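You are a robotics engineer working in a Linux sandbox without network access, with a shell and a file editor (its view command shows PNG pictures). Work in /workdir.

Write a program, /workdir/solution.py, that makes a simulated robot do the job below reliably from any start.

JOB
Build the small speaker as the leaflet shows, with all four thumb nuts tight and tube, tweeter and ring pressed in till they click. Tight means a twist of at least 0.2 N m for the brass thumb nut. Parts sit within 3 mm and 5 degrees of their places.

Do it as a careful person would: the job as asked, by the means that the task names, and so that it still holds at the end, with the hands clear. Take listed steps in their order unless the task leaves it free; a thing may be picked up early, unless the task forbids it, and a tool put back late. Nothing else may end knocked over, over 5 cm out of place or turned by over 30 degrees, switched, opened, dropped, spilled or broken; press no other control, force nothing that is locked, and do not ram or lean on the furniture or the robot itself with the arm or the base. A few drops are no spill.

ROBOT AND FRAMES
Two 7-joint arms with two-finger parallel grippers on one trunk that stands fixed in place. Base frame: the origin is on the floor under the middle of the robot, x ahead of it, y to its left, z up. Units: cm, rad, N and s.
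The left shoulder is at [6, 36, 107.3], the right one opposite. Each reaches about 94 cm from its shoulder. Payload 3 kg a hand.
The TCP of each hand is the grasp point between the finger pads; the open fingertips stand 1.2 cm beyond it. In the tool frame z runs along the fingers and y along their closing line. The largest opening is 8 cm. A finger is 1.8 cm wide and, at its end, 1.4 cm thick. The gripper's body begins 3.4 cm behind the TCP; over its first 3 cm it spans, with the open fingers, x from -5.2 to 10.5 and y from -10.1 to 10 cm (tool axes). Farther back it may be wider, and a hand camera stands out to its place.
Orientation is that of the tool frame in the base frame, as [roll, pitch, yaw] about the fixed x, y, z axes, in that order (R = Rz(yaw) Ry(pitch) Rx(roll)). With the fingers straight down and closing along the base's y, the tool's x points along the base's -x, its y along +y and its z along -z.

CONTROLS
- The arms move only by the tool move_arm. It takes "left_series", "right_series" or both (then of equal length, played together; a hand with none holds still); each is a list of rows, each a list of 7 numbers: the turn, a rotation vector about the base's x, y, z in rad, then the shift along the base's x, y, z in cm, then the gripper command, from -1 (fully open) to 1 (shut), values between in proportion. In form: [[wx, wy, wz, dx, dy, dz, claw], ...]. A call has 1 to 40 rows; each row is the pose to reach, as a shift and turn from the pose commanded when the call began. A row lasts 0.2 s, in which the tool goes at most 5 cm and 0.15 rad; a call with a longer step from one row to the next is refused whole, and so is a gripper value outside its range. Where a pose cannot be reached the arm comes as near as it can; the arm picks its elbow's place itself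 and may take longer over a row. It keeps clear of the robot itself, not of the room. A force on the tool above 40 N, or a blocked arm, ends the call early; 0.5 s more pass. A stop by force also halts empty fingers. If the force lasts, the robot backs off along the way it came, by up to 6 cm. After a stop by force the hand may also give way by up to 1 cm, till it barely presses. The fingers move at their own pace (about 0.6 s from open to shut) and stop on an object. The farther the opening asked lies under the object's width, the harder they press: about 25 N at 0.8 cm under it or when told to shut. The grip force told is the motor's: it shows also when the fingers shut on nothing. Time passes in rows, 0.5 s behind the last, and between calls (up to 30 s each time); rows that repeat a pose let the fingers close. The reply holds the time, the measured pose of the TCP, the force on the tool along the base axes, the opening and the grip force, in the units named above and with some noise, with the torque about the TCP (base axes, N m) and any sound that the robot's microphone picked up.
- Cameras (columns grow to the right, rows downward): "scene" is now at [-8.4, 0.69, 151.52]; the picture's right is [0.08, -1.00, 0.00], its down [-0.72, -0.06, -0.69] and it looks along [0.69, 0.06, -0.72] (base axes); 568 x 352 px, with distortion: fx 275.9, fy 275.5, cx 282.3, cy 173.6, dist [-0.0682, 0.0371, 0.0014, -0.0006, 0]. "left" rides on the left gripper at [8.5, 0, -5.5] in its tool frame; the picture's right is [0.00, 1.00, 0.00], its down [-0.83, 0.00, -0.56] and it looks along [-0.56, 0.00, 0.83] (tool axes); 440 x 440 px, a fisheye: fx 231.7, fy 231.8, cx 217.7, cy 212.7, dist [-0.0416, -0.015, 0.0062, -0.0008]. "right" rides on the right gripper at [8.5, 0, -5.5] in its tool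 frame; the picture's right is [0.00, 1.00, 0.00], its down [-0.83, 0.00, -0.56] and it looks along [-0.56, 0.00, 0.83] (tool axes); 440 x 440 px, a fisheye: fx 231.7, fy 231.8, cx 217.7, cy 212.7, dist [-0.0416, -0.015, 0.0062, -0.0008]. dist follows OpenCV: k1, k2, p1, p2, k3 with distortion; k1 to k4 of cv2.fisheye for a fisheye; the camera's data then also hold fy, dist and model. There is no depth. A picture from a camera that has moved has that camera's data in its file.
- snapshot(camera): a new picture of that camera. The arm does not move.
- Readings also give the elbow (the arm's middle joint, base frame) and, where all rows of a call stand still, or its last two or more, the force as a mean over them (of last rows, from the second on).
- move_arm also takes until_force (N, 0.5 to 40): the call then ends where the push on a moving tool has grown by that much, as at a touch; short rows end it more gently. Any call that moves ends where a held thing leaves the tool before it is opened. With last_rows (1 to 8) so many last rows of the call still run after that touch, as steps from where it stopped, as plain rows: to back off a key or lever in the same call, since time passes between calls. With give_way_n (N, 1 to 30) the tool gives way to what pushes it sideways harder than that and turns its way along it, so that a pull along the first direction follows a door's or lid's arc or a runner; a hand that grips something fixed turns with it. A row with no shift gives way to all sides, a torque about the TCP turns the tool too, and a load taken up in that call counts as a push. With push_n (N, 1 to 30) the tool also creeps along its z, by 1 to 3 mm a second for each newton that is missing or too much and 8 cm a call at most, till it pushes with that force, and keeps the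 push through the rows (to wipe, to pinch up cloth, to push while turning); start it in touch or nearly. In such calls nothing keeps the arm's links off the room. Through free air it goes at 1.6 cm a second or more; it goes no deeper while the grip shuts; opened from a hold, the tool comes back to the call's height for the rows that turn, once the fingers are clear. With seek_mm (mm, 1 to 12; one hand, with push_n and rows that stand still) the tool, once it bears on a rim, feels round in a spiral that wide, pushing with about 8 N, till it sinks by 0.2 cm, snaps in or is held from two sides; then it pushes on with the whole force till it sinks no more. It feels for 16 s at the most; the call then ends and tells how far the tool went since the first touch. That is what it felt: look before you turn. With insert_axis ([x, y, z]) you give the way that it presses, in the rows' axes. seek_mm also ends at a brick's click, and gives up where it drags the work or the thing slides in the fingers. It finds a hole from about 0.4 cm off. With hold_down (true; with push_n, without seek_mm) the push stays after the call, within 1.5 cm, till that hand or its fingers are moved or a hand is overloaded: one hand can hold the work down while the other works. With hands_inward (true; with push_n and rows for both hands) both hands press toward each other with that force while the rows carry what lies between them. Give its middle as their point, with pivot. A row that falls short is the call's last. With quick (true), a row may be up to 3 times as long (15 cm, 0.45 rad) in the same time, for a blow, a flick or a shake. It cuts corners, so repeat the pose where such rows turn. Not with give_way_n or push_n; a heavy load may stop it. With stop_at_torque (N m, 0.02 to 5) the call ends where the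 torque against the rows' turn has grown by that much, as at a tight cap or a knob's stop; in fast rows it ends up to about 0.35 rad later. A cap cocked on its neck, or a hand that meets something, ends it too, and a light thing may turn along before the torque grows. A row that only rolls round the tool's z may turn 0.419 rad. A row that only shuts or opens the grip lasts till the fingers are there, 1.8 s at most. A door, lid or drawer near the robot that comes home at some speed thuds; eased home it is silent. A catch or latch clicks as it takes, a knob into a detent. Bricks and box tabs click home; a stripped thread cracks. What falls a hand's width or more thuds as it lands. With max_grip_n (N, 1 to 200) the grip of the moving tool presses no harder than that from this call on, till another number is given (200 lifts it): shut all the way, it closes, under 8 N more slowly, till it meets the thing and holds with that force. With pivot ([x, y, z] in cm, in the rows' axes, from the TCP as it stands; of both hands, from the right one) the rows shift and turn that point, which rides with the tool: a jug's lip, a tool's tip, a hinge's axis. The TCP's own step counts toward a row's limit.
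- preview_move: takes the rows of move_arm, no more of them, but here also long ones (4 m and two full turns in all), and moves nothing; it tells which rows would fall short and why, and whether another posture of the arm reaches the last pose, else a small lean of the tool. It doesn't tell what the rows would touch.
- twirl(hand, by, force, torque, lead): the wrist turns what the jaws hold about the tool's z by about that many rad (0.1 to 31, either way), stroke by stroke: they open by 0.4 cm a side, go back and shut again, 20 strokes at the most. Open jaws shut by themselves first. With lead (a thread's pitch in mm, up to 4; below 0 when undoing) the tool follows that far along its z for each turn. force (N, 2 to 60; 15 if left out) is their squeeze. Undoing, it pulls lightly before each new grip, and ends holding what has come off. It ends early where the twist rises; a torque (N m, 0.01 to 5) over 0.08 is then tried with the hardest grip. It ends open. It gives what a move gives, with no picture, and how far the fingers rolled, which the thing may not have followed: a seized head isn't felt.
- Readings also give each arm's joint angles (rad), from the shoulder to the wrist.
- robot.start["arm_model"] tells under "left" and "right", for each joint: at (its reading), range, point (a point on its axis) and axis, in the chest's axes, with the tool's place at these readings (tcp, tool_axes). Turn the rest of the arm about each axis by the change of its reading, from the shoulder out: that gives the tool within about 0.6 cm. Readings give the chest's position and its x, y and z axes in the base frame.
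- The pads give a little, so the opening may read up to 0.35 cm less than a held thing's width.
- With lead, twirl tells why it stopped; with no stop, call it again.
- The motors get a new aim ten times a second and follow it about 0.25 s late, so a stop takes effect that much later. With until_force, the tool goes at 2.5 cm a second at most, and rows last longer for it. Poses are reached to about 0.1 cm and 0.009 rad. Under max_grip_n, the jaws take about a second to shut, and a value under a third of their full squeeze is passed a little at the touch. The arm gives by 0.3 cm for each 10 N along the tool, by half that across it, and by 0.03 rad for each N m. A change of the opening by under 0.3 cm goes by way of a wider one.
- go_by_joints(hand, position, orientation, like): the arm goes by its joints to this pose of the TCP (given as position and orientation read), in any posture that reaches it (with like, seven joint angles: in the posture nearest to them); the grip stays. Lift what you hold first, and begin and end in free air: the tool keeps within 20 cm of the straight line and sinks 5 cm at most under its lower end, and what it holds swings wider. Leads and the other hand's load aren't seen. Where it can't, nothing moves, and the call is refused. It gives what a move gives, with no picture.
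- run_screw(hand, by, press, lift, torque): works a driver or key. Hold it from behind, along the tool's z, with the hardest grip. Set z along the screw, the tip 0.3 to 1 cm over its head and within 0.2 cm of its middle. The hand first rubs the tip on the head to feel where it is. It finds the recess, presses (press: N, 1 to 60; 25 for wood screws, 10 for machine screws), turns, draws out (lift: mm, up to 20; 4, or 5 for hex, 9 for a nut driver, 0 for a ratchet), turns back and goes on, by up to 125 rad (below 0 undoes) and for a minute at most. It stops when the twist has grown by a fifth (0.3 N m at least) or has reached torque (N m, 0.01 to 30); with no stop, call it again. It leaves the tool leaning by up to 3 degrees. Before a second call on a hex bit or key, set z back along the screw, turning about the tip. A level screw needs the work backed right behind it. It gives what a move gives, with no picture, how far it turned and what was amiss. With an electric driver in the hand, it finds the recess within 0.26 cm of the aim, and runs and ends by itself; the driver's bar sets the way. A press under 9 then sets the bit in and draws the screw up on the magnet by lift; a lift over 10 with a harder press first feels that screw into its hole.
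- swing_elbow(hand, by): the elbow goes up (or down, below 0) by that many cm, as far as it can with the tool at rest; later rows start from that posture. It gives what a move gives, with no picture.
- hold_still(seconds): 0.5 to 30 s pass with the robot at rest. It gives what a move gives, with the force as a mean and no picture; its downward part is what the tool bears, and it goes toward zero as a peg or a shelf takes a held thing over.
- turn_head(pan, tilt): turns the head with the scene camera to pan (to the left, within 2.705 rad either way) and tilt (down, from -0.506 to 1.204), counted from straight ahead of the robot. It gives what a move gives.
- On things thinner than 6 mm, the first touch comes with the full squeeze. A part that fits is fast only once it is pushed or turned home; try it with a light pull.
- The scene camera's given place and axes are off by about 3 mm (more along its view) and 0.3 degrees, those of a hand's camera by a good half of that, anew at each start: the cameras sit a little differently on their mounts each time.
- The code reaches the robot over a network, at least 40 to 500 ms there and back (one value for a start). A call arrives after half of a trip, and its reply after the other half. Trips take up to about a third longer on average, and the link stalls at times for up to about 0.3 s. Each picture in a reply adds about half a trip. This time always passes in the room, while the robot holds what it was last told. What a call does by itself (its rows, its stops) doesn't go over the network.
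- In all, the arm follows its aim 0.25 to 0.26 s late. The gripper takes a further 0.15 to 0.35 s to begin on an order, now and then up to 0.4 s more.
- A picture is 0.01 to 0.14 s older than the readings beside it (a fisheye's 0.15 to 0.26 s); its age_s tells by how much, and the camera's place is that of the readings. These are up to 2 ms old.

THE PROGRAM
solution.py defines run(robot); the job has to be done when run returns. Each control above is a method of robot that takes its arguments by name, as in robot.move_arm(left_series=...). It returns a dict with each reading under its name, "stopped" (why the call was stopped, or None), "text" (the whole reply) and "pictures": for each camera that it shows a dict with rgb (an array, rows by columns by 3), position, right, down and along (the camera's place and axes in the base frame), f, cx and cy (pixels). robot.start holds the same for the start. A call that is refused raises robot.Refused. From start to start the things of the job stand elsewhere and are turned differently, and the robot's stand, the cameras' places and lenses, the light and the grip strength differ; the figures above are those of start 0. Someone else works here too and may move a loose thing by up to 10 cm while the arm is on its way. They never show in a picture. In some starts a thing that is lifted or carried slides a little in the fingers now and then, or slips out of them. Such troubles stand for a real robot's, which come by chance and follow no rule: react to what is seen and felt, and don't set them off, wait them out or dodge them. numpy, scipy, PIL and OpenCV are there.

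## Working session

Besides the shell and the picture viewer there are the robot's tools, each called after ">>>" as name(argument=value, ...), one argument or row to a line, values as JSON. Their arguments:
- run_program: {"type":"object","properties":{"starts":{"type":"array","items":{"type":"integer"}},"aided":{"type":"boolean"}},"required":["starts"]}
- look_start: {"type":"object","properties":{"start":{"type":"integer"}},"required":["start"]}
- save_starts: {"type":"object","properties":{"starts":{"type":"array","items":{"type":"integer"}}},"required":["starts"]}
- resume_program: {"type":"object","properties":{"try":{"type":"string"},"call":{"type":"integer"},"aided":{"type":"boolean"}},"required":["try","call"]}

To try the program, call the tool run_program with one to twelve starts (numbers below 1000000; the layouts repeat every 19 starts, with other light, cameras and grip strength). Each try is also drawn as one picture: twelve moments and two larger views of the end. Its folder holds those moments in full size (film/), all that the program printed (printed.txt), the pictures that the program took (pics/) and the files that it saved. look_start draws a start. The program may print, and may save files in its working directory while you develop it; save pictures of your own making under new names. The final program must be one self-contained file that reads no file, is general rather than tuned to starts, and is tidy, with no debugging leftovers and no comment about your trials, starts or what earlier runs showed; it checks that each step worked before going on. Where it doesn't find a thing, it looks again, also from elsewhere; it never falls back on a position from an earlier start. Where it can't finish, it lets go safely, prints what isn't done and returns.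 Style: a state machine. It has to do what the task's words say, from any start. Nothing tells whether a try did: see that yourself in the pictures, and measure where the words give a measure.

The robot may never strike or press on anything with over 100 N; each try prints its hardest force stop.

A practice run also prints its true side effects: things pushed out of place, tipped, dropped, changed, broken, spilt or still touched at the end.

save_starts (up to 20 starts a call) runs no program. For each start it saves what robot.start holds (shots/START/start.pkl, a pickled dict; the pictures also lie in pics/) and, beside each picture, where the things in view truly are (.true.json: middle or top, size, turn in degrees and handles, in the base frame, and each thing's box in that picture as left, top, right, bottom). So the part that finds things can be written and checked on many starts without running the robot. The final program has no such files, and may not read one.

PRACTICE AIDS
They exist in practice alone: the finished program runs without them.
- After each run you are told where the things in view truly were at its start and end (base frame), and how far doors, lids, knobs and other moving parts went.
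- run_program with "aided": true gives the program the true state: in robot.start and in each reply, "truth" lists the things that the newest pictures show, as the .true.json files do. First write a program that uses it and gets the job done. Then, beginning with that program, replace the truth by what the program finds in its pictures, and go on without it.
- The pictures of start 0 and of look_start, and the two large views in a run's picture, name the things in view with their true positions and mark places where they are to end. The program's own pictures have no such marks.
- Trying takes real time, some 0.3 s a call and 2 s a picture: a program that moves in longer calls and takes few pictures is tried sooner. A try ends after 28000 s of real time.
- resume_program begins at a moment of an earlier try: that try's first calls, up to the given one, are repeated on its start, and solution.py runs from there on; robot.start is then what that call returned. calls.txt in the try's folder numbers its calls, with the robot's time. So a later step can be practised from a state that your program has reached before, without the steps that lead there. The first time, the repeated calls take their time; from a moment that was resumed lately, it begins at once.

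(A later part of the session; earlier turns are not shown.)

>>> run_program(
  starts=[512,513,514,515,516,517,518,519,520,521,522,523],
)

```text
start 512: the program ran to its end; ended at 1146 s after 472 calls; force stops 0; side effects: none; picture: runs/043_start512/film.png
truly, at the start (base frame, cm): open speaker cabinet middle [76.5, -2.7, 79.3], turned -90.0 degrees; crossover board middle [66.7, 28.3, 74.7], turned -141.0 degrees; speaker baffle middle [59.0, -2.7, 74.9], turned -90.0 degrees; damping pad middle [62.7, 17.7, 75.0], turned -6.0 degrees; fibre gasket middle [77.5, 29.8, 74.6], turned -90.0 degrees; small woofer middle [76.1, 18.4, 76.0], turned 97.0 degrees; damping pad middle [64.2, -43.4, 74.7], turned 68.0 degrees; fibre gasket middle [77.5, -35.2, 74.6], turned -90.0 degrees; small woofer middle [82.9, -26.1, 76.0], turned -113.0 degrees; brass thumb nut middle [53.3, 18.6, 74.5], turned 153.0 degrees; brass thumb nut middle [56.0, 23.0, 74.5], turned 180.0 degrees; brass thumb nut middle [53.2, -24.2, 74.5], turned -157.0 degrees; brass thumb nut middle [52.7, -44.6, 73.7], turned -152.0 degrees; dome tweeter middle [60.5, -31.1, 75.6], turned -89.0 degrees; waveguide ring middle [60.1, -23.3, 74.4], turned -107.0 degrees; bass tube middle [55.4, 33.6, 76.0], turned -65.0 degrees
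truly, at the end (base frame, cm): open speaker cabinet middle [72.3, -7.1, 79.3], turned -88.0 degrees; crossover board middle [72.3, -7.1, 76.3], turned -88.0 degrees; speaker baffle middle [72.4, -7.2, 82.2], turned -88.0 degrees; fibre gasket middle [72.1, 1.3, 82.8], turned -88.0 degrees; small woofer middle [72.0, 1.3, 81.8], turned 92.0 degrees; fibre gasket middle [72.7, -15.7, 82.8], turned -88.0 degrees; small woofer middle [72.8, -15.6, 81.8], turned -88.0 degrees; brass thumb nut middle [76.1, 1.5, 84.6], turned -150.0 degrees; brass thumb nut middle [67.9, 1.2, 84.6], turned -167.0 degrees; brass thumb nut middle [76.8, -15.5, 84.6], turned -10.0 degrees; brass thumb nut middle [68.6, -15.8, 84.6], turned 124.0 degrees; dome tweeter middle [74.8, -7.1, 83.0], turned -88.0 degrees; waveguide ring middle [74.8, -7.1, 84.3], turned -152.0 degrees; bass tube middle [69.5, -7.3, 81.4], turned -57.0 degrees
left rear nut: the nut slipped out of the fingers
The speaker is built.

start 513: the program ran to its end; ended at 1284 s after 581 calls; force stops 0; side effects: none; picture: runs/043_start513/film.png
truly, at the start (base frame, cm): open speaker cabinet middle [76.5, 7.3, 79.3], turned -90.0 degrees; crossover board middle [66.1, 37.7, 74.7], turned 79.0 degrees; speaker baffle middle [59.0, 7.3, 74.9], turned -90.0 degrees; damping pad middle [73.0, 48.5, 74.7], turned -139.0 degrees; fibre gasket middle [77.5, 39.8, 74.6], turned -90.0 degrees; small woofer middle [78.0, 28.8, 76.0], turned -87.0 degrees; damping pad middle [64.1, -17.7, 75.0], turned -7.0 degrees; fibre gasket middle [77.5, -25.2, 74.6], turned -90.0 degrees; small woofer middle [78.0, -14.2, 76.0], turned -93.0 degrees; brass thumb nut middle [64.9, 27.2, 74.5], turned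 -178.0 degrees; brass thumb nut middle [56.0, 27.2, 74.5], turned 44.0 degrees; brass thumb nut middle [67.8, -32.1, 73.7], turned 35.0 degrees; brass thumb nut middle [50.5, -12.2, 73.9], turned 152.0 degrees; dome tweeter middle [58.0, -33.8, 74.8], turned -24.0 degrees; waveguide ring middle [74.6, -32.0, 74.2], turned 2.0 degrees; bass tube middle [87.1, 35.3, 76.0], turned -168.0 degrees
truly, at the end (base frame, cm): open speaker cabinet middle [71.3, 1.3, 79.3], turned -89.0 degrees; crossover board middle [71.4, 1.2, 76.3], turned 91.0 degrees; speaker baffle middle [71.4, 1.4, 82.2], turned -89.0 degrees; fibre gasket middle [71.3, 9.9, 82.8], turned -89.0 degrees; small woofer middle [71.3, 9.9, 81.8], turned -89.0 degrees; fibre gasket middle [71.5, -7.1, 82.8], turned -89.0 degrees; small woofer middle [71.4, -7.1, 81.8], turned -89.0 degrees; brass thumb nut middle [67.2, 9.7, 84.6], turned -134.0 degrees; brass thumb nut middle [75.3, 9.8, 84.6], turned 100.0 degrees; brass thumb nut middle [67.3, -7.3, 84.6], turned 52.0 degrees; brass thumb nut middle [75.5, -7.2, 84.6], turned 177.0 degrees; dome tweeter middle [73.8, 1.4, 83.0], turned -20.0 degrees; waveguide ring middle [73.8, 1.4, 84.3], turned -67.0 degrees; bass tube middle [68.5, 1.3, 81.4], turned -171.0 degrees
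left front nut: the fingers did not shut on the nut as planned
left front nut: the nut is not where it was
tube: the tube is not where it was
tube: the tube is not where it was
tube: the tube is not where it was
tube: the tube is not where it was
The speaker is built.

start 514: the program ran to its end; ended at 1197 s after 585 calls; force stops 0; side effects: none; picture: runs/043_start514/film.png
truly, at the start (base frame, cm): open speaker cabinet middle [81.5, -7.7, 79.3], turned -90.0 degrees; crossover board middle [59.9, 33.4, 74.4], turned -29.0 degrees; speaker baffle middle [64.0, -7.7, 74.9], turned -90.0 degrees; damping pad middle [72.2, 23.6, 75.0], turned -90.0 degrees; fibre gasket middle [82.5, 24.8, 74.6], turned -90.0 degrees; small woofer middle [86.5, 14.7, 76.0], turned -106.0 degrees; damping pad middle [71.7, -29.1, 75.0], turned -139.0 degrees; fibre gasket middle [82.5, -40.2, 74.6], turned -90.0 degrees; small woofer middle [86.5, -30.5, 76.0], turned 75.0 degrees; brass thumb nut middle [54.9, -0.6, 73.7], turned -7.0 degrees; brass thumb nut middle [74.2, 31.7, 74.2], turned 6.0 degrees; brass thumb nut middle [73.9, -50.3, 73.7], turned 54.0 degrees; brass thumb nut middle [58.2, -44.5, 74.5], turned 67.0 degrees; dome tweeter middle [61.1, -51.0, 74.8], turned -14.0 degrees; waveguide ring middle [72.8, -39.3, 74.4], turned -91.0 degrees; bass tube middle [86.0, 34.1, 75.2], turned -87.0 degrees
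truly, at the end (base frame, cm): open speaker cabinet middle [76.7, -13.8, 79.3], turned -88.0 degrees; speaker baffle middle [76.6, -13.9, 82.2], turned -88.0 degrees; fibre gasket middle [76.3, -5.4, 82.8], turned -88.0 degrees; small woofer middle [76.3, -5.4, 81.8], turned -88.0 degrees; small woofer middle [77.0, -22.4, 81.8], turned 92.0 degrees; brass thumb nut middle [72.3, -5.5, 84.6], turned 152.0 degrees; brass thumb nut middle [72.9, -22.5, 84.6], turned -100.0 degrees; brass thumb nut middle [81.1, -22.2, 84.6], turned -106.0 degrees; dome tweeter middle [79.0, -13.8, 83.0], turned 5.0 degrees; waveguide ring middle [79.0, -13.8, 84.3], turned -144.0 degrees; bass tube middle [73.7, -14.0, 81.4], turned -161.0 degrees
truly, parts that move: seventh cooler louvre turns from 0 (shut) to 35 (open) degrees: 0 at the start, 0 to 0 on the way, 0 at the end; sixth cooler louvre turns from 0 (shut) to 35 (open) degrees: 0 at the start, 0 to 0 on the way, 0 at the end
The speaker is built.

start 515: the program ran to its end; ended at 1211 s after 610 calls; force stops 0; side effects: none; picture: runs/043_start515/film.png
truly, at the start (base frame, cm): open speaker cabinet middle [81.5, 7.3, 79.3], turned -90.0 degrees; crossover board middle [58.9, 46.6, 74.5], turned 121.0 degrees; speaker baffle middle [64.0, 7.3, 74.9], turned -90.0 degrees; damping pad middle [71.4, 32.3, 75.0], turned 179.0 degrees; fibre gasket middle [82.5, 39.8, 74.6], turned -90.0 degrees; small woofer middle [83.0, 28.8, 76.0], turned -87.0 degrees; damping pad middle [72.9, -12.5, 75.0], turned -72.0 degrees; fibre gasket middle [82.5, -25.2, 74.6], turned -90.0 degrees; small woofer middle [83.0, -14.2, 76.0], turned -93.0 degrees; brass thumb nut middle [60.4, 39.5,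 74.5], turned 133.0 degrees; brass thumb nut middle [69.5, 25.4, 74.5], turned 150.0 degrees; brass thumb nut middle [55.1, -30.7, 73.7], turned -101.0 degrees; brass thumb nut middle [60.7, -34.8, 73.7], turned 28.0 degrees; dome tweeter middle [69.5, -34.6, 74.8], turned 103.0 degrees; waveguide ring middle [70.8, -24.6, 74.4], turned -46.0 degrees; bass tube middle [68.9, 48.7, 75.2], turned 139.0 degrees
truly, at the end (base frame, cm): open speaker cabinet middle [76.9, -4.6, 79.3], turned -90.0 degrees; crossover board middle [77.0, -4.6, 76.3], turned 90.0 degrees; speaker baffle middle [76.9, -4.7, 82.2], turned -90.0 degrees; fibre gasket middle [76.8, 3.8, 82.8], turned -90.0 degrees; small woofer middle [76.9, 3.8, 81.8], turned -90.0 degrees; fibre gasket middle [76.9, -13.2, 82.8], turned -90.0 degrees; small woofer middle [77.0, -13.2, 81.8], turned -90.0 degrees; brass thumb nut middle [72.8, 3.9, 84.6], turned 154.0 degrees; brass thumb nut middle [81.0, 3.9, 84.6], turned -110.0 degrees; brass thumb nut middle [81.1, -13.1, 84.6], turned 17.0 degrees; brass thumb nut middle [72.9, -13.1, 84.6], turned -66.0 degrees; dome tweeter middle [79.3, -4.7, 83.0], turned 97.0 degrees; waveguide ring middle [79.3, -4.7, 84.3], turned -86.0 degrees; bass tube middle [74.0, -4.7, 81.4], turned 129.0 degrees
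The speaker is built.

start 516: the program ran to its end; ended at 1097 s after 542 calls; force stops 0; side effects: none; picture: runs/043_start516/film.png
truly, at the start (base frame, cm): open speaker cabinet middle [81.5, 2.3, 79.3], turned -90.0 degrees; crossover board middle [86.8, 43.6, 73.9], turned -6.0 degrees; speaker baffle middle [64.0, 2.3, 74.9], turned -90.0 degrees; damping pad middle [72.1, 31.1, 75.0], turned 141.0 degrees; fibre gasket middle [82.5, 34.8, 74.6], turned -90.0 degrees; small woofer middle [73.7, 22.8, 76.0], turned 94.0 degrees; damping pad middle [67.8, -19.3, 75.0], turned 109.0 degrees; fibre gasket middle [82.5, -30.2, 74.6], turned -90.0 degrees; small woofer middle [84.1, -22.1, 76.0], turned 82.0 degrees; brass thumb nut middle [56.8, 21.3, 74.5], turned -1.0 degrees; brass thumb nut middle [58.9, 43.8, 73.7], turned 109.0 degrees; brass thumb nut middle [55.7, -22.3, 74.1], turned -14.0 degrees; brass thumb nut middle [56.7, -31.1, 74.5], turned -76.0 degrees; dome tweeter middle [68.8, -35.6, 75.6], turned -3.0 degrees; waveguide ring middle [83.1, -38.0, 73.6], turned -19.0 degrees; bass tube middle [58.4, 37.0, 76.0], turned -127.0 degrees
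truly, at the end (base frame, cm): open speaker cabinet middle [75.8, -5.2, 79.3], turned -91.0 degrees; crossover board middle [75.8, -5.2, 76.3], turned -91.0 degrees; speaker baffle middle [75.8, -5.1, 82.2], turned -91.0 degrees; fibre gasket middle [75.9, 3.4, 82.8], turned -91.0 degrees; small woofer middle [75.9, 3.4, 81.8], turned 89.0 degrees; fibre gasket middle [75.7, -13.6, 82.8], turned -91.0 degrees; small woofer middle [75.6, -13.6, 81.8], turned 89.0 degrees; brass thumb nut middle [80.0, 3.2, 84.6], turned 59.0 degrees; brass thumb nut middle [71.8, 3.3, 84.6], turned -159.0 degrees; brass thumb nut middle [79.8, -13.8, 84.6], turned 151.0 degrees; brass thumb nut middle [71.6, -13.7, 84.6], turned 97.0 degrees; dome tweeter middle [78.2, -5.2, 83.0], turned -12.0 degrees; waveguide ring middle [78.2, -5.2, 84.3], turned 69.0 degrees; bass tube middle [72.9, -5.1, 81.4], turned -120.0 degrees
The speaker is built.

start 517: the program ran to its end; ended at 1186 s after 505 calls; force stops 0; side effects: none; picture: runs/043_start517/film.png
truly, at the start (base frame, cm): open speaker cabinet middle [76.5, 2.3, 79.3], turned -90.0 degrees; crossover board middle [65.2, 42.9, 74.4], turned 159.0 degrees; speaker baffle middle [59.0, 2.3, 74.9], turned -90.0 degrees; damping pad middle [63.6, 30.4, 75.0], turned -29.0 degrees; fibre gasket middle [77.5, 34.8, 74.6], turned -90.0 degrees; small woofer middle [76.1, 25.1, 76.0], turned 95.0 degrees; damping pad middle [65.0, -19.2, 75.0], turned -86.0 degrees; fibre gasket middle [77.5, -30.2, 74.6], turned -90.0 degrees; small woofer middle [78.0, -19.2, 76.0], turned -93.0 degrees; brass thumb nut middle [50.0, 24.4, 73.7], turned 82.0 degrees; brass thumb nut middle [52.1, 44.5, 73.7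], turned 7.0 degrees; brass thumb nut middle [50.1, -16.8, 74.2], turned 82.0 degrees; brass thumb nut middle [55.6, -39.8, 73.7], turned -51.0 degrees; dome tweeter middle [62.6, -27.0, 75.6], turned -107.0 degrees; waveguide ring middle [63.4, -36.5, 74.3], turned 18.0 degrees; bass tube middle [52.5, 35.0, 76.0], turned -78.0 degrees
truly, at the end (base frame, cm): open speaker cabinet middle [71.4, 4.0, 79.3], turned -91.0 degrees; speaker baffle middle [71.3, 4.1, 82.2], turned -91.0 degrees; fibre gasket middle [71.5, 12.6, 82.8], turned -91.0 degrees; small woofer middle [71.5, 12.6, 81.8], turned 89.0 degrees; fibre gasket middle [71.2, -4.4, 82.8], turned -91.0 degrees; small woofer middle [71.2, -4.4, 81.8], turned -91.0 degrees; brass thumb nut middle [75.6, 12.4, 84.6], turned 112.0 degrees; brass thumb nut middle [67.5, 12.6, 84.6], turned -22.0 degrees; brass thumb nut middle [75.4, -4.5, 84.6], turned 98.0 degrees; brass thumb nut middle [67.2, -4.4, 84.6], turned -152.0 degrees; dome tweeter middle [73.7, 4.1, 83.0], turned -114.0 degrees; waveguide ring middle [73.7, 4.1, 84.3], turned -46.0 degrees; bass tube middle [68.4, 4.2, 81.4], turned -62.0 degrees
The speaker is built.

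start 518: the program ran to its end; ended at 1286 s after 578 calls; force stops 0; side effects: none; picture: runs/043_start518/film.png
truly, at the start (base frame, cm): open speaker cabinet middle [80.6, -4.4, 79.3], turned -89.0 degrees; crossover board middle [63.6, 39.9, 73.9], turned -160.0 degrees; speaker baffle middle [63.1, -4.6, 74.9], turned -89.0 degrees; damping pad middle [69.4, 14.4, 75.0], turned 168.0 degrees; fibre gasket middle [81.3, 28.1, 74.6], turned -89.0 degrees; small woofer middle [81.9, 17.1, 76.0], turned -86.0 degrees; damping pad middle [72.0, -40.3, 75.0], turned -10.0 degrees; fibre gasket middle [81.9, -36.9, 74.6], turned -89.0 degrees; small woofer middle [79.8, -26.3, 76.0], turned -175.0 degrees; brass thumb nut middle [76.0, 34.5, 74.0], turned 30.0 degrees; brass thumb nut middle [55.9, 22.9, 74.5], turned 19.0 degrees; brass thumb nut middle [55.2, -37.2, 74.1], turned 84.0 degrees; brass thumb nut middle [73.6, -33.5, 74.5], turned -75.0 degrees; dome tweeter middle [57.6, -22.8, 75.6], turned -102.0 degrees; waveguide ring middle [66.5, -27.3, 74.4], turned -114.0 degrees; bass tube middle [81.9, 38.8, 74.6], turned -164.0 degrees
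truly, at the end (base frame, cm): open speaker cabinet middle [75.5, -3.0, 79.3], turned -90.0 degrees; crossover board middle [75.6, -3.0, 76.3], turned -90.0 degrees; speaker baffle middle [75.5, -3.1, 82.2], turned -90.0 degrees; fibre gasket middle [75.4, 5.4, 82.8], turned -90.0 degrees; small woofer middle [75.4, 5.4, 81.8], turned -90.0 degrees; fibre gasket middle [75.5, -11.6, 82.8], turned -90.0 degrees; small woofer middle [75.5, -11.6, 81.8], turned 90.0 degrees; brass thumb nut middle [71.4, 5.5, 84.6], turned 164.0 degrees; brass thumb nut middle [79.6, 5.5, 84.6], turned 109.0 degrees; brass thumb nut middle [71.4, -11.5, 84.6], turned -106.0 degrees; brass thumb nut middle [79.6, -11.5, 84.6], turned 59.0 degrees; dome tweeter middle [77.9, -3.1, 83.0], turned -109.0 degrees; waveguide ring middle [77.9, -3.1, 84.3], turned -135.0 degrees; bass tube middle [72.6, -3.1, 81.4], turned -149.0 degrees
The speaker is built.

start 519: the program ran to its end; ended at 1149 s after 530 calls; force stops 0; side effects: none; picture: runs/043_start519/film.png
truly, at the start (base frame, cm): open speaker cabinet middle [81.5, -2.7, 79.3], turned -90.0 degrees; crossover board middle [60.9, 30.8, 74.7], turned -74.0 degrees; speaker baffle middle [64.0, -2.7, 74.9], turned -90.0 degrees; damping pad middle [65.5, 18.3, 75.0], turned 104.0 degrees; fibre gasket middle [82.5, 29.8, 74.6], turned -90.0 degrees; small woofer middle [83.0, 18.8, 76.0], turned -87.0 degrees; damping pad middle [60.4, -36.5, 75.0], turned -100.0 degrees; fibre gasket middle [82.5, -35.2, 74.6], turned -90.0 degrees; small woofer middle [83.0, -24.2, 76.0], turned -93.0 degrees; brass thumb nut middle [55.7, 22.4, 74.1], turned 97.0 degrees; brass thumb nut middle [60.5, 40.6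, 73.7], turned -162.0 degrees; brass thumb nut middle [73.3, -23.4, 74.5], turned 89.0 degrees; brass thumb nut middle [60.2, -43.6, 73.7], turned 125.0 degrees; dome tweeter middle [86.8, -44.0, 74.8], turned -153.0 degrees; waveguide ring middle [69.4, -37.8, 74.4], turned 152.0 degrees; bass tube middle [81.9, 39.4, 75.2], turned -99.0 degrees
truly, at the end (base frame, cm): open speaker cabinet middle [76.3, -6.3, 79.3], turned -93.0 degrees; crossover board middle [76.4, -6.2, 76.3], turned -93.0 degrees; speaker baffle middle [76.3, -6.2, 82.2], turned -93.0 degrees; fibre gasket middle [76.7, 2.3, 82.8], turned -93.0 degrees; small woofer middle [76.7, 2.3, 81.8], turned -93.0 degrees; fibre gasket middle [75.8, -14.7, 82.8], turned -93.0 degrees; small woofer middle [75.8, -14.7, 81.8], turned -93.0 degrees; brass thumb nut middle [80.9, 2.0, 84.6], turned 138.0 degrees; brass thumb nut middle [72.7, 2.4, 84.6], turned -99.0 degrees; brass thumb nut middle [80.0, -15.0, 84.6], turned -170.0 degrees; brass thumb nut middle [71.8, -14.5, 84.6], turned 28.0 degrees; dome tweeter middle [78.7, -6.3, 83.0], turned 125.0 degrees; waveguide ring middle [78.7, -6.3, 84.3], turned 152.0 degrees; bass tube middle [73.4, -6.0, 81.4], turned -117.0 degrees
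left woofer: the woofer is not where it was
The speaker is built.

start 520: the program ran to its end; ended at 1029 s after 490 calls; force stops 0; side effects: none; picture: runs/043_start520/film.png
truly, at the start (base frame, cm): open speaker cabinet middle [71.5, -2.7, 79.3], turned -90.0 degrees; crossover board middle [61.0, 39.2, 74.3], turned -130.0 degrees; speaker baffle middle [54.0, -2.7, 74.9], turned -90.0 degrees; damping pad middle [49.9, 17.0, 75.0], turned 70.0 degrees; fibre gasket middle [72.5, 29.8, 74.6], turned -90.0 degrees; small woofer middle [70.6, 21.2, 76.0], turned 108.0 degrees; damping pad middle [51.3, -23.7, 75.0], turned -5.0 degrees; fibre gasket middle [72.5, -35.2, 74.6], turned -90.0 degrees; small woofer middle [69.2, -23.9, 76.0], turned -56.0 degrees; brass thumb nut middle [54.4, 28.3, 74.5], turned 120.0 degrees; brass thumb nut middle [68.4, 38.5, 73.7], turned 31.0 degrees; brass thumb nut middle [45.1, -29.4, 73.7], turned -11.0 degrees; brass thumb nut middle [56.3, -38.5, 74.5], turned -108.0 degrees; dome tweeter middle [71.6, -44.2, 74.8], turned 19.0 degrees; waveguide ring middle [51.5, -44.8, 73.6], turned -132.0 degrees; bass tube middle [74.4, 39.4, 75.2], turned 176.0 degrees
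truly, at the end (base frame, cm): open speaker cabinet middle [66.2, 1.3, 79.3], turned -93.0 degrees; crossover board middle [66.3, 1.3, 76.3], turned -92.0 degrees; speaker baffle middle [66.2, 1.4, 82.2], turned -93.0 degrees; fibre gasket middle [66.6, 9.8, 82.8], turned -93.0 degrees; small woofer middle [66.6, 9.8, 81.8], turned 87.0 degrees; fibre gasket middle [65.8, -7.1, 82.8], turned -93.0 degrees; small woofer middle [65.8, -7.2, 81.8], turned -92.0 degrees; brass thumb nut middle [70.7, 9.6, 84.6], turned 175.0 degrees; brass thumb nut middle [62.5, 10.0, 84.6], turned 6.0 degrees; brass thumb nut middle [70.0, -7.4, 84.6], turned 158.0 degrees; brass thumb nut middle [61.8, -7.0, 84.6], turned 53.0 degrees; dome tweeter middle [68.6, 1.3, 83.0], turned 28.0 degrees; waveguide ring middle [68.6, 1.3, 84.3], turned -55.0 degrees; bass tube middle [63.3, 1.5, 81.4], turned 175.0 degrees
right woofer: the woofer is not where it was
The speaker is built.

start 521: the program ran to its end; ended at 910 s after 451 calls; force stops 0; side effects: none; picture: runs/043_start521/film.png
truly, at the start (base frame, cm): open speaker cabinet middle [77.7, -2.3, 79.3], turned -90.0 degrees; crossover board middle [66.0, 36.4, 74.6], turned -93.0 degrees; speaker baffle middle [60.2, -2.5, 74.9], turned -90.0 degrees; damping pad middle [73.9, 38.9, 74.7], turned 16.0 degrees; fibre gasket middle [78.4, 30.2, 74.6], turned -90.0 degrees; small woofer middle [79.0, 19.2, 76.0], turned -87.0 degrees; damping pad middle [55.6, -22.1, 75.0], turned -88.0 degrees; fibre gasket middle [78.9, -34.8, 74.6], turned -90.0 degrees; small woofer middle [65.6, -24.7, 76.0], turned 96.0 degrees; brass thumb nut middle [65.2, 21.9, 74.5], turned -127.0 degrees; brass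 thumb nut middle [53.8, 26.8, 74.5], turned 9.0 degrees; brass thumb nut middle [49.1, -46.5, 73.7], turned 43.0 degrees; brass thumb nut middle [82.9, -43.5, 73.7], turned -6.0 degrees; dome tweeter middle [68.5, -44.4, 74.8], turned 160.0 degrees; waveguide ring middle [64.9, -32.7, 74.4], turned 132.0 degrees; bass tube middle [54.4, 33.5, 76.0], turned -126.0 degrees
truly, at the end (base frame, cm): open speaker cabinet middle [74.6, -2.9, 79.3], turned -89.0 degrees; speaker baffle middle [74.7, -2.8, 82.2], turned -89.0 degrees; fibre gasket middle [74.5, 5.7, 82.8], turned -89.0 degrees; small woofer middle [74.5, 5.7, 81.8], turned -89.0 degrees; small woofer middle [74.8, -11.3, 81.8], turned 91.0 degrees; brass thumb nut middle [78.5, 5.7, 84.6], turned -134.0 degrees; brass thumb nut middle [70.3, 5.5, 84.6], turned -4.0 degrees; brass thumb nut middle [70.7, -11.4, 84.6], turned -143.0 degrees; brass thumb nut middle [78.9, -11.3, 84.6], turned -124.0 degrees; dome tweeter middle [68.5, -44.4, 74.8], turned 160.0 degrees; waveguide ring middle [64.9, -32.7, 74.4], turned 132.0 degrees; bass tube middle [59.9, 28.7, 76.0], turned -41.0 degrees
tube: the tube slipped out of the fingers
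tube: the arm fell short of its goal
tube: the arm fell short of its goal
tube: the arm fell short of its goal
tube: the arm fell short of its goal
tube: the arm fell short of its goal
tube: the arm fell short of its goal
tube: the arm fell short of its goal
tube: the arm fell short of its goal
tube: the arm fell short of its goal
tube: the arm fell short of its goal
tube: the arm fell short of its goal
Not done: tube, tweeter, ring

start 522: the program ran to its end; ended at 998 s after 442 calls; force stops 0; side effects: none; picture: runs/043_start522/film.png
truly, at the start (base frame, cm): open speaker cabinet middle [71.5, -7.7, 79.3], turned -90.0 degrees; crossover board middle [57.9, 22.9, 74.7], turned 95.0 degrees; speaker baffle middle [54.0, -7.7, 74.9], turned -90.0 degrees; damping pad middle [48.5, 11.6, 75.0], turned 159.0 degrees; fibre gasket middle [72.5, 24.8, 74.6], turned -90.0 degrees; small woofer middle [82.3, 22.8, 76.0], turned 179.0 degrees; damping pad middle [61.8, -27.6, 75.0], turned 19.0 degrees; fibre gasket middle [72.5, -40.2, 74.6], turned -90.0 degrees; small woofer middle [76.7, -31.0, 76.0], turned -109.0 degrees; brass thumb nut middle [63.7, 34.6, 73.7], turned 30.0 degrees; brass thumb nut middle [52.8, 34.7, 73.7], turned 131.0 degrees; brass thumb nut middle [59.2, -39.4, 74.5], turned 80.0 degrees; brass thumb nut middle [48.0, -31.4, 74.5], turned 149.0 degrees; dome tweeter middle [63.4, -49.6, 74.8], turned 15.0 degrees; waveguide ring middle [47.8, -42.0, 74.4], turned -84.0 degrees; bass tube middle [60.8, 12.6, 76.0], turned 147.0 degrees
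truly, at the end (base frame, cm): open speaker cabinet middle [67.6, -6.7, 79.3], turned -90.0 degrees; crossover board middle [67.6, -6.7, 76.3], turned 90.0 degrees; speaker baffle middle [67.6, -6.7, 82.2], turned -90.0 degrees; fibre gasket middle [67.6, 1.8, 82.8], turned -90.0 degrees; small woofer middle [67.6, 1.9, 81.8], turned -90.0 degrees; fibre gasket middle [67.6, -15.1, 82.8], turned -90.0 degrees; small woofer middle [67.5, -15.2, 81.8], turned -90.0 degrees; brass thumb nut middle [63.5, 1.8, 84.6], turned 119.0 degrees; brass thumb nut middle [71.7, 1.8, 84.6], turned -122.0 degrees; brass thumb nut middle [63.5, -15.2, 84.6], turned -91.0 degrees; brass thumb nut middle [71.7, -15.2, 84.6], turned -56.0 degrees; dome tweeter middle [70.0, -6.7, 83.0], turned 34.0 degrees; waveguide ring middle [70.0, -6.7, 84.3], turned -74.0 degrees; bass tube middle [64.7, -6.7, 81.4], turned -152.0 degrees
right pad: the pad is not where it was
The speaker is built.

start 523: the program ran to its end; ended at 1214 s after 536 calls; force stops 0; side effects: none; picture: runs/043_start523/film.png
truly, at the start (base frame, cm): open speaker cabinet middle [76.5, -2.7, 79.3], turned -90.0 degrees; crossover board middle [65.7, 29.5, 74.7], turned -4.0 degrees; speaker baffle middle [59.0, -2.7, 74.9], turned -90.0 degrees; damping pad middle [69.0, 37.9, 74.7], turned 43.0 degrees; fibre gasket middle [77.5, 29.8, 74.6], turned -90.0 degrees; small woofer middle [78.0, 18.8, 76.0], turned -87.0 degrees; damping pad middle [64.1, -29.2, 75.0], turned -62.0 degrees; fibre gasket middle [77.5, -35.2, 74.6], turned -90.0 degrees; small woofer middle [78.0, -24.2, 76.0], turned -93.0 degrees; brass thumb nut middle [56.5, 39.5, 73.7], turned -135.0 degrees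; brass thumb nut middle [55.5, 26.2, 74.5], turned 19.0 degrees; brass thumb nut middle [50.6, -33.1, 74.0], turned 150.0 degrees; brass thumb nut middle [66.6, -46.0, 73.7], turned -151.0 degrees; dome tweeter middle [66.0, -40.1, 75.6], turned -88.0 degrees; waveguide ring middle [56.5, -45.3, 73.6], turned 174.0 degrees; bass tube middle [67.1, 22.3, 76.0], turned 18.0 degrees
truly, at the end (base frame, cm): open speaker cabinet middle [72.2, 0.0, 79.3], turned -90.0 degrees; crossover board middle [72.2, 0.0, 76.3], turned 90.0 degrees; speaker baffle middle [72.1, 0.1, 82.2], turned -90.0 degrees; fibre gasket middle [72.1, 8.6, 82.8], turned -90.0 degrees; small woofer middle [72.2, 8.6, 81.8], turned -90.0 degrees; fibre gasket middle [72.2, -8.4, 82.8], turned -90.0 degrees; small woofer middle [72.2, -8.4, 81.8], turned -90.0 degrees; brass thumb nut middle [68.0, 8.5, 84.6], turned -157.0 degrees; brass thumb nut middle [76.2, 8.5, 84.6], turned 68.0 degrees; brass thumb nut middle [76.3, -8.5, 84.6], turned -25.0 degrees; brass thumb nut middle [68.1, -8.5, 84.6], turned 120.0 degrees; dome tweeter middle [74.5, 0.1, 83.0], turned -85.0 degrees; waveguide ring middle [74.5, 0.1, 84.3], turned -109.0 degrees; bass tube middle [69.2, 0.1, 81.4], turned -49.0 degrees
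tube: the tube is not where it was
tube: the tube is not where it was
tube: the tube is not where it was
The speaker is built.
```

```bash
cd /workdir; cat runs/043_start521/printed.txt; tail -60 runs/043_start521/calls.txt | cut -c1-260; ls dev dev/src; wc -l dev/src/*
```

```text
tube: the tube slipped out of the fingers
tube: the arm fell short of its goal
tube: the arm fell short of its goal
tube: the arm fell short of its goal
tube: the arm fell short of its goal
tube: the arm fell short of its goal
tube: the arm fell short of its goal
tube: the arm fell short of its goal
tube: the arm fell short of its goal
tube: the arm fell short of its goal
tube: the arm fell short of its goal
tube: the arm fell short of its goal
Not done: tube, tweeter, ring
392 827.8 s move_arm
393 831.2 s move_arm
394 832.2 s move_arm
395 833.1 s move_arm
396 834.0 s move_arm
397 835.2 s move_arm
398 836.1 s move_arm
399 838.0 s move_arm
400 838.0 s snapshot
401 842.3 s move_arm
402 842.4 s snapshot
403 845.2 s move_arm
404 845.3 s snapshot
405 847.0 s move_arm
406 848.8 s move_arm
407 850.0 s move_arm
408 851.1 s move_arm
409 853.8 s move_arm
410 854.8 s move_arm
411 856.1 s move_arm
412 858.0 s move_arm
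413 858.1 s snapshot
414 861.3 s move_arm
415 861.4 s snapshot
416 865.2 s move_arm
417 865.3 s snapshot
418 868.7 s move_arm
419 869.6 s move_arm
420 869.7 s snapshot
421 871.8 s move_arm
422 873.5 s move_arm
423 875.4 s move_arm
424 876.5 s move_arm
425 876.6 s snapshot
426 882.7 s move_arm
427 883.4 s move_arm
428 885.5 s move_arm
429 886.7 s move_arm
430 888.2 s move_arm
431 890.2 s move_arm
432 891.2 s move_arm
433 892.6 s move_arm
434 893.5 s move_arm
435 894.9 s move_arm
436 895.8 s move_arm
437 897.0 s move_arm
438 898.0 s move_arm
439 899.1 s move_arm
440 899.9 s move_arm
441 901.0 s move_arm
442 901.8 s move_arm
443 903.0 s move_arm
444 903.7 s move_arm
445 904.9 s move_arm
446 905.6 s move_arm
447 906.6 s move_arm
448 907.3 s move_arm
449 908.3 s move_arm
450 909.2 s move_arm
451 910.3 s move_arm
dev:
a.py
b.py
build.py
cal.pkl
cal.py
cam.py
collect.py
cut.sh
data.py
e.py
ed.py
ends.py
errs.py
fake.py
fakes.sh
fin.py
fp.pkl
lib.py
mk.sh
mont.py
moves.py
pads.py
parts.py
rec.py
rr.sh
src
src_021
src_026
src_032
src_037
src_042
t.py
t2.py
t_bend.py
t_cab.py
t_cab2.py
t_close.py
t_dbg.py
t_f.py
t_far.py
t_g.py
t_h.py
t_in.py
t_n5.py
t_nut.py
t_nut2.py
t_nut3.py
t_pad.py
t_pad2.py
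t_pad3.py
t_pad4.py
t_plan.py
t_prev.py
t_right.py
t_survey.py
t_tube.py
t_w.py
t_w2.py
t_w3.py
tab.py
tr.sh
un.py
wrap.py
x1.py
x2.py
x3.py
x4.py
x5.py
x6.py
x7.py
x8.py
xA.py
xB.py
xC.py
xD.py
xE.py
xF.py
x_base.py
xlib.py

dev/src:
10_geometry.py
20_solids.py
30_views.py
40_fit.py
50_search.py
60_arms.py
70_bench.py
75_plans.py
80_job.py
   109 dev/src/10_geometry.py
   189 dev/src/20_solids.py
   170 dev/src/30_views.py
   149 dev/src/40_fit.py
   198 dev/src/50_search.py
   192 dev/src/60_arms.py
   243 dev/src/70_bench.py
   347 dev/src/75_plans.py
   620 dev/src/80_job.py
  2217 total
```

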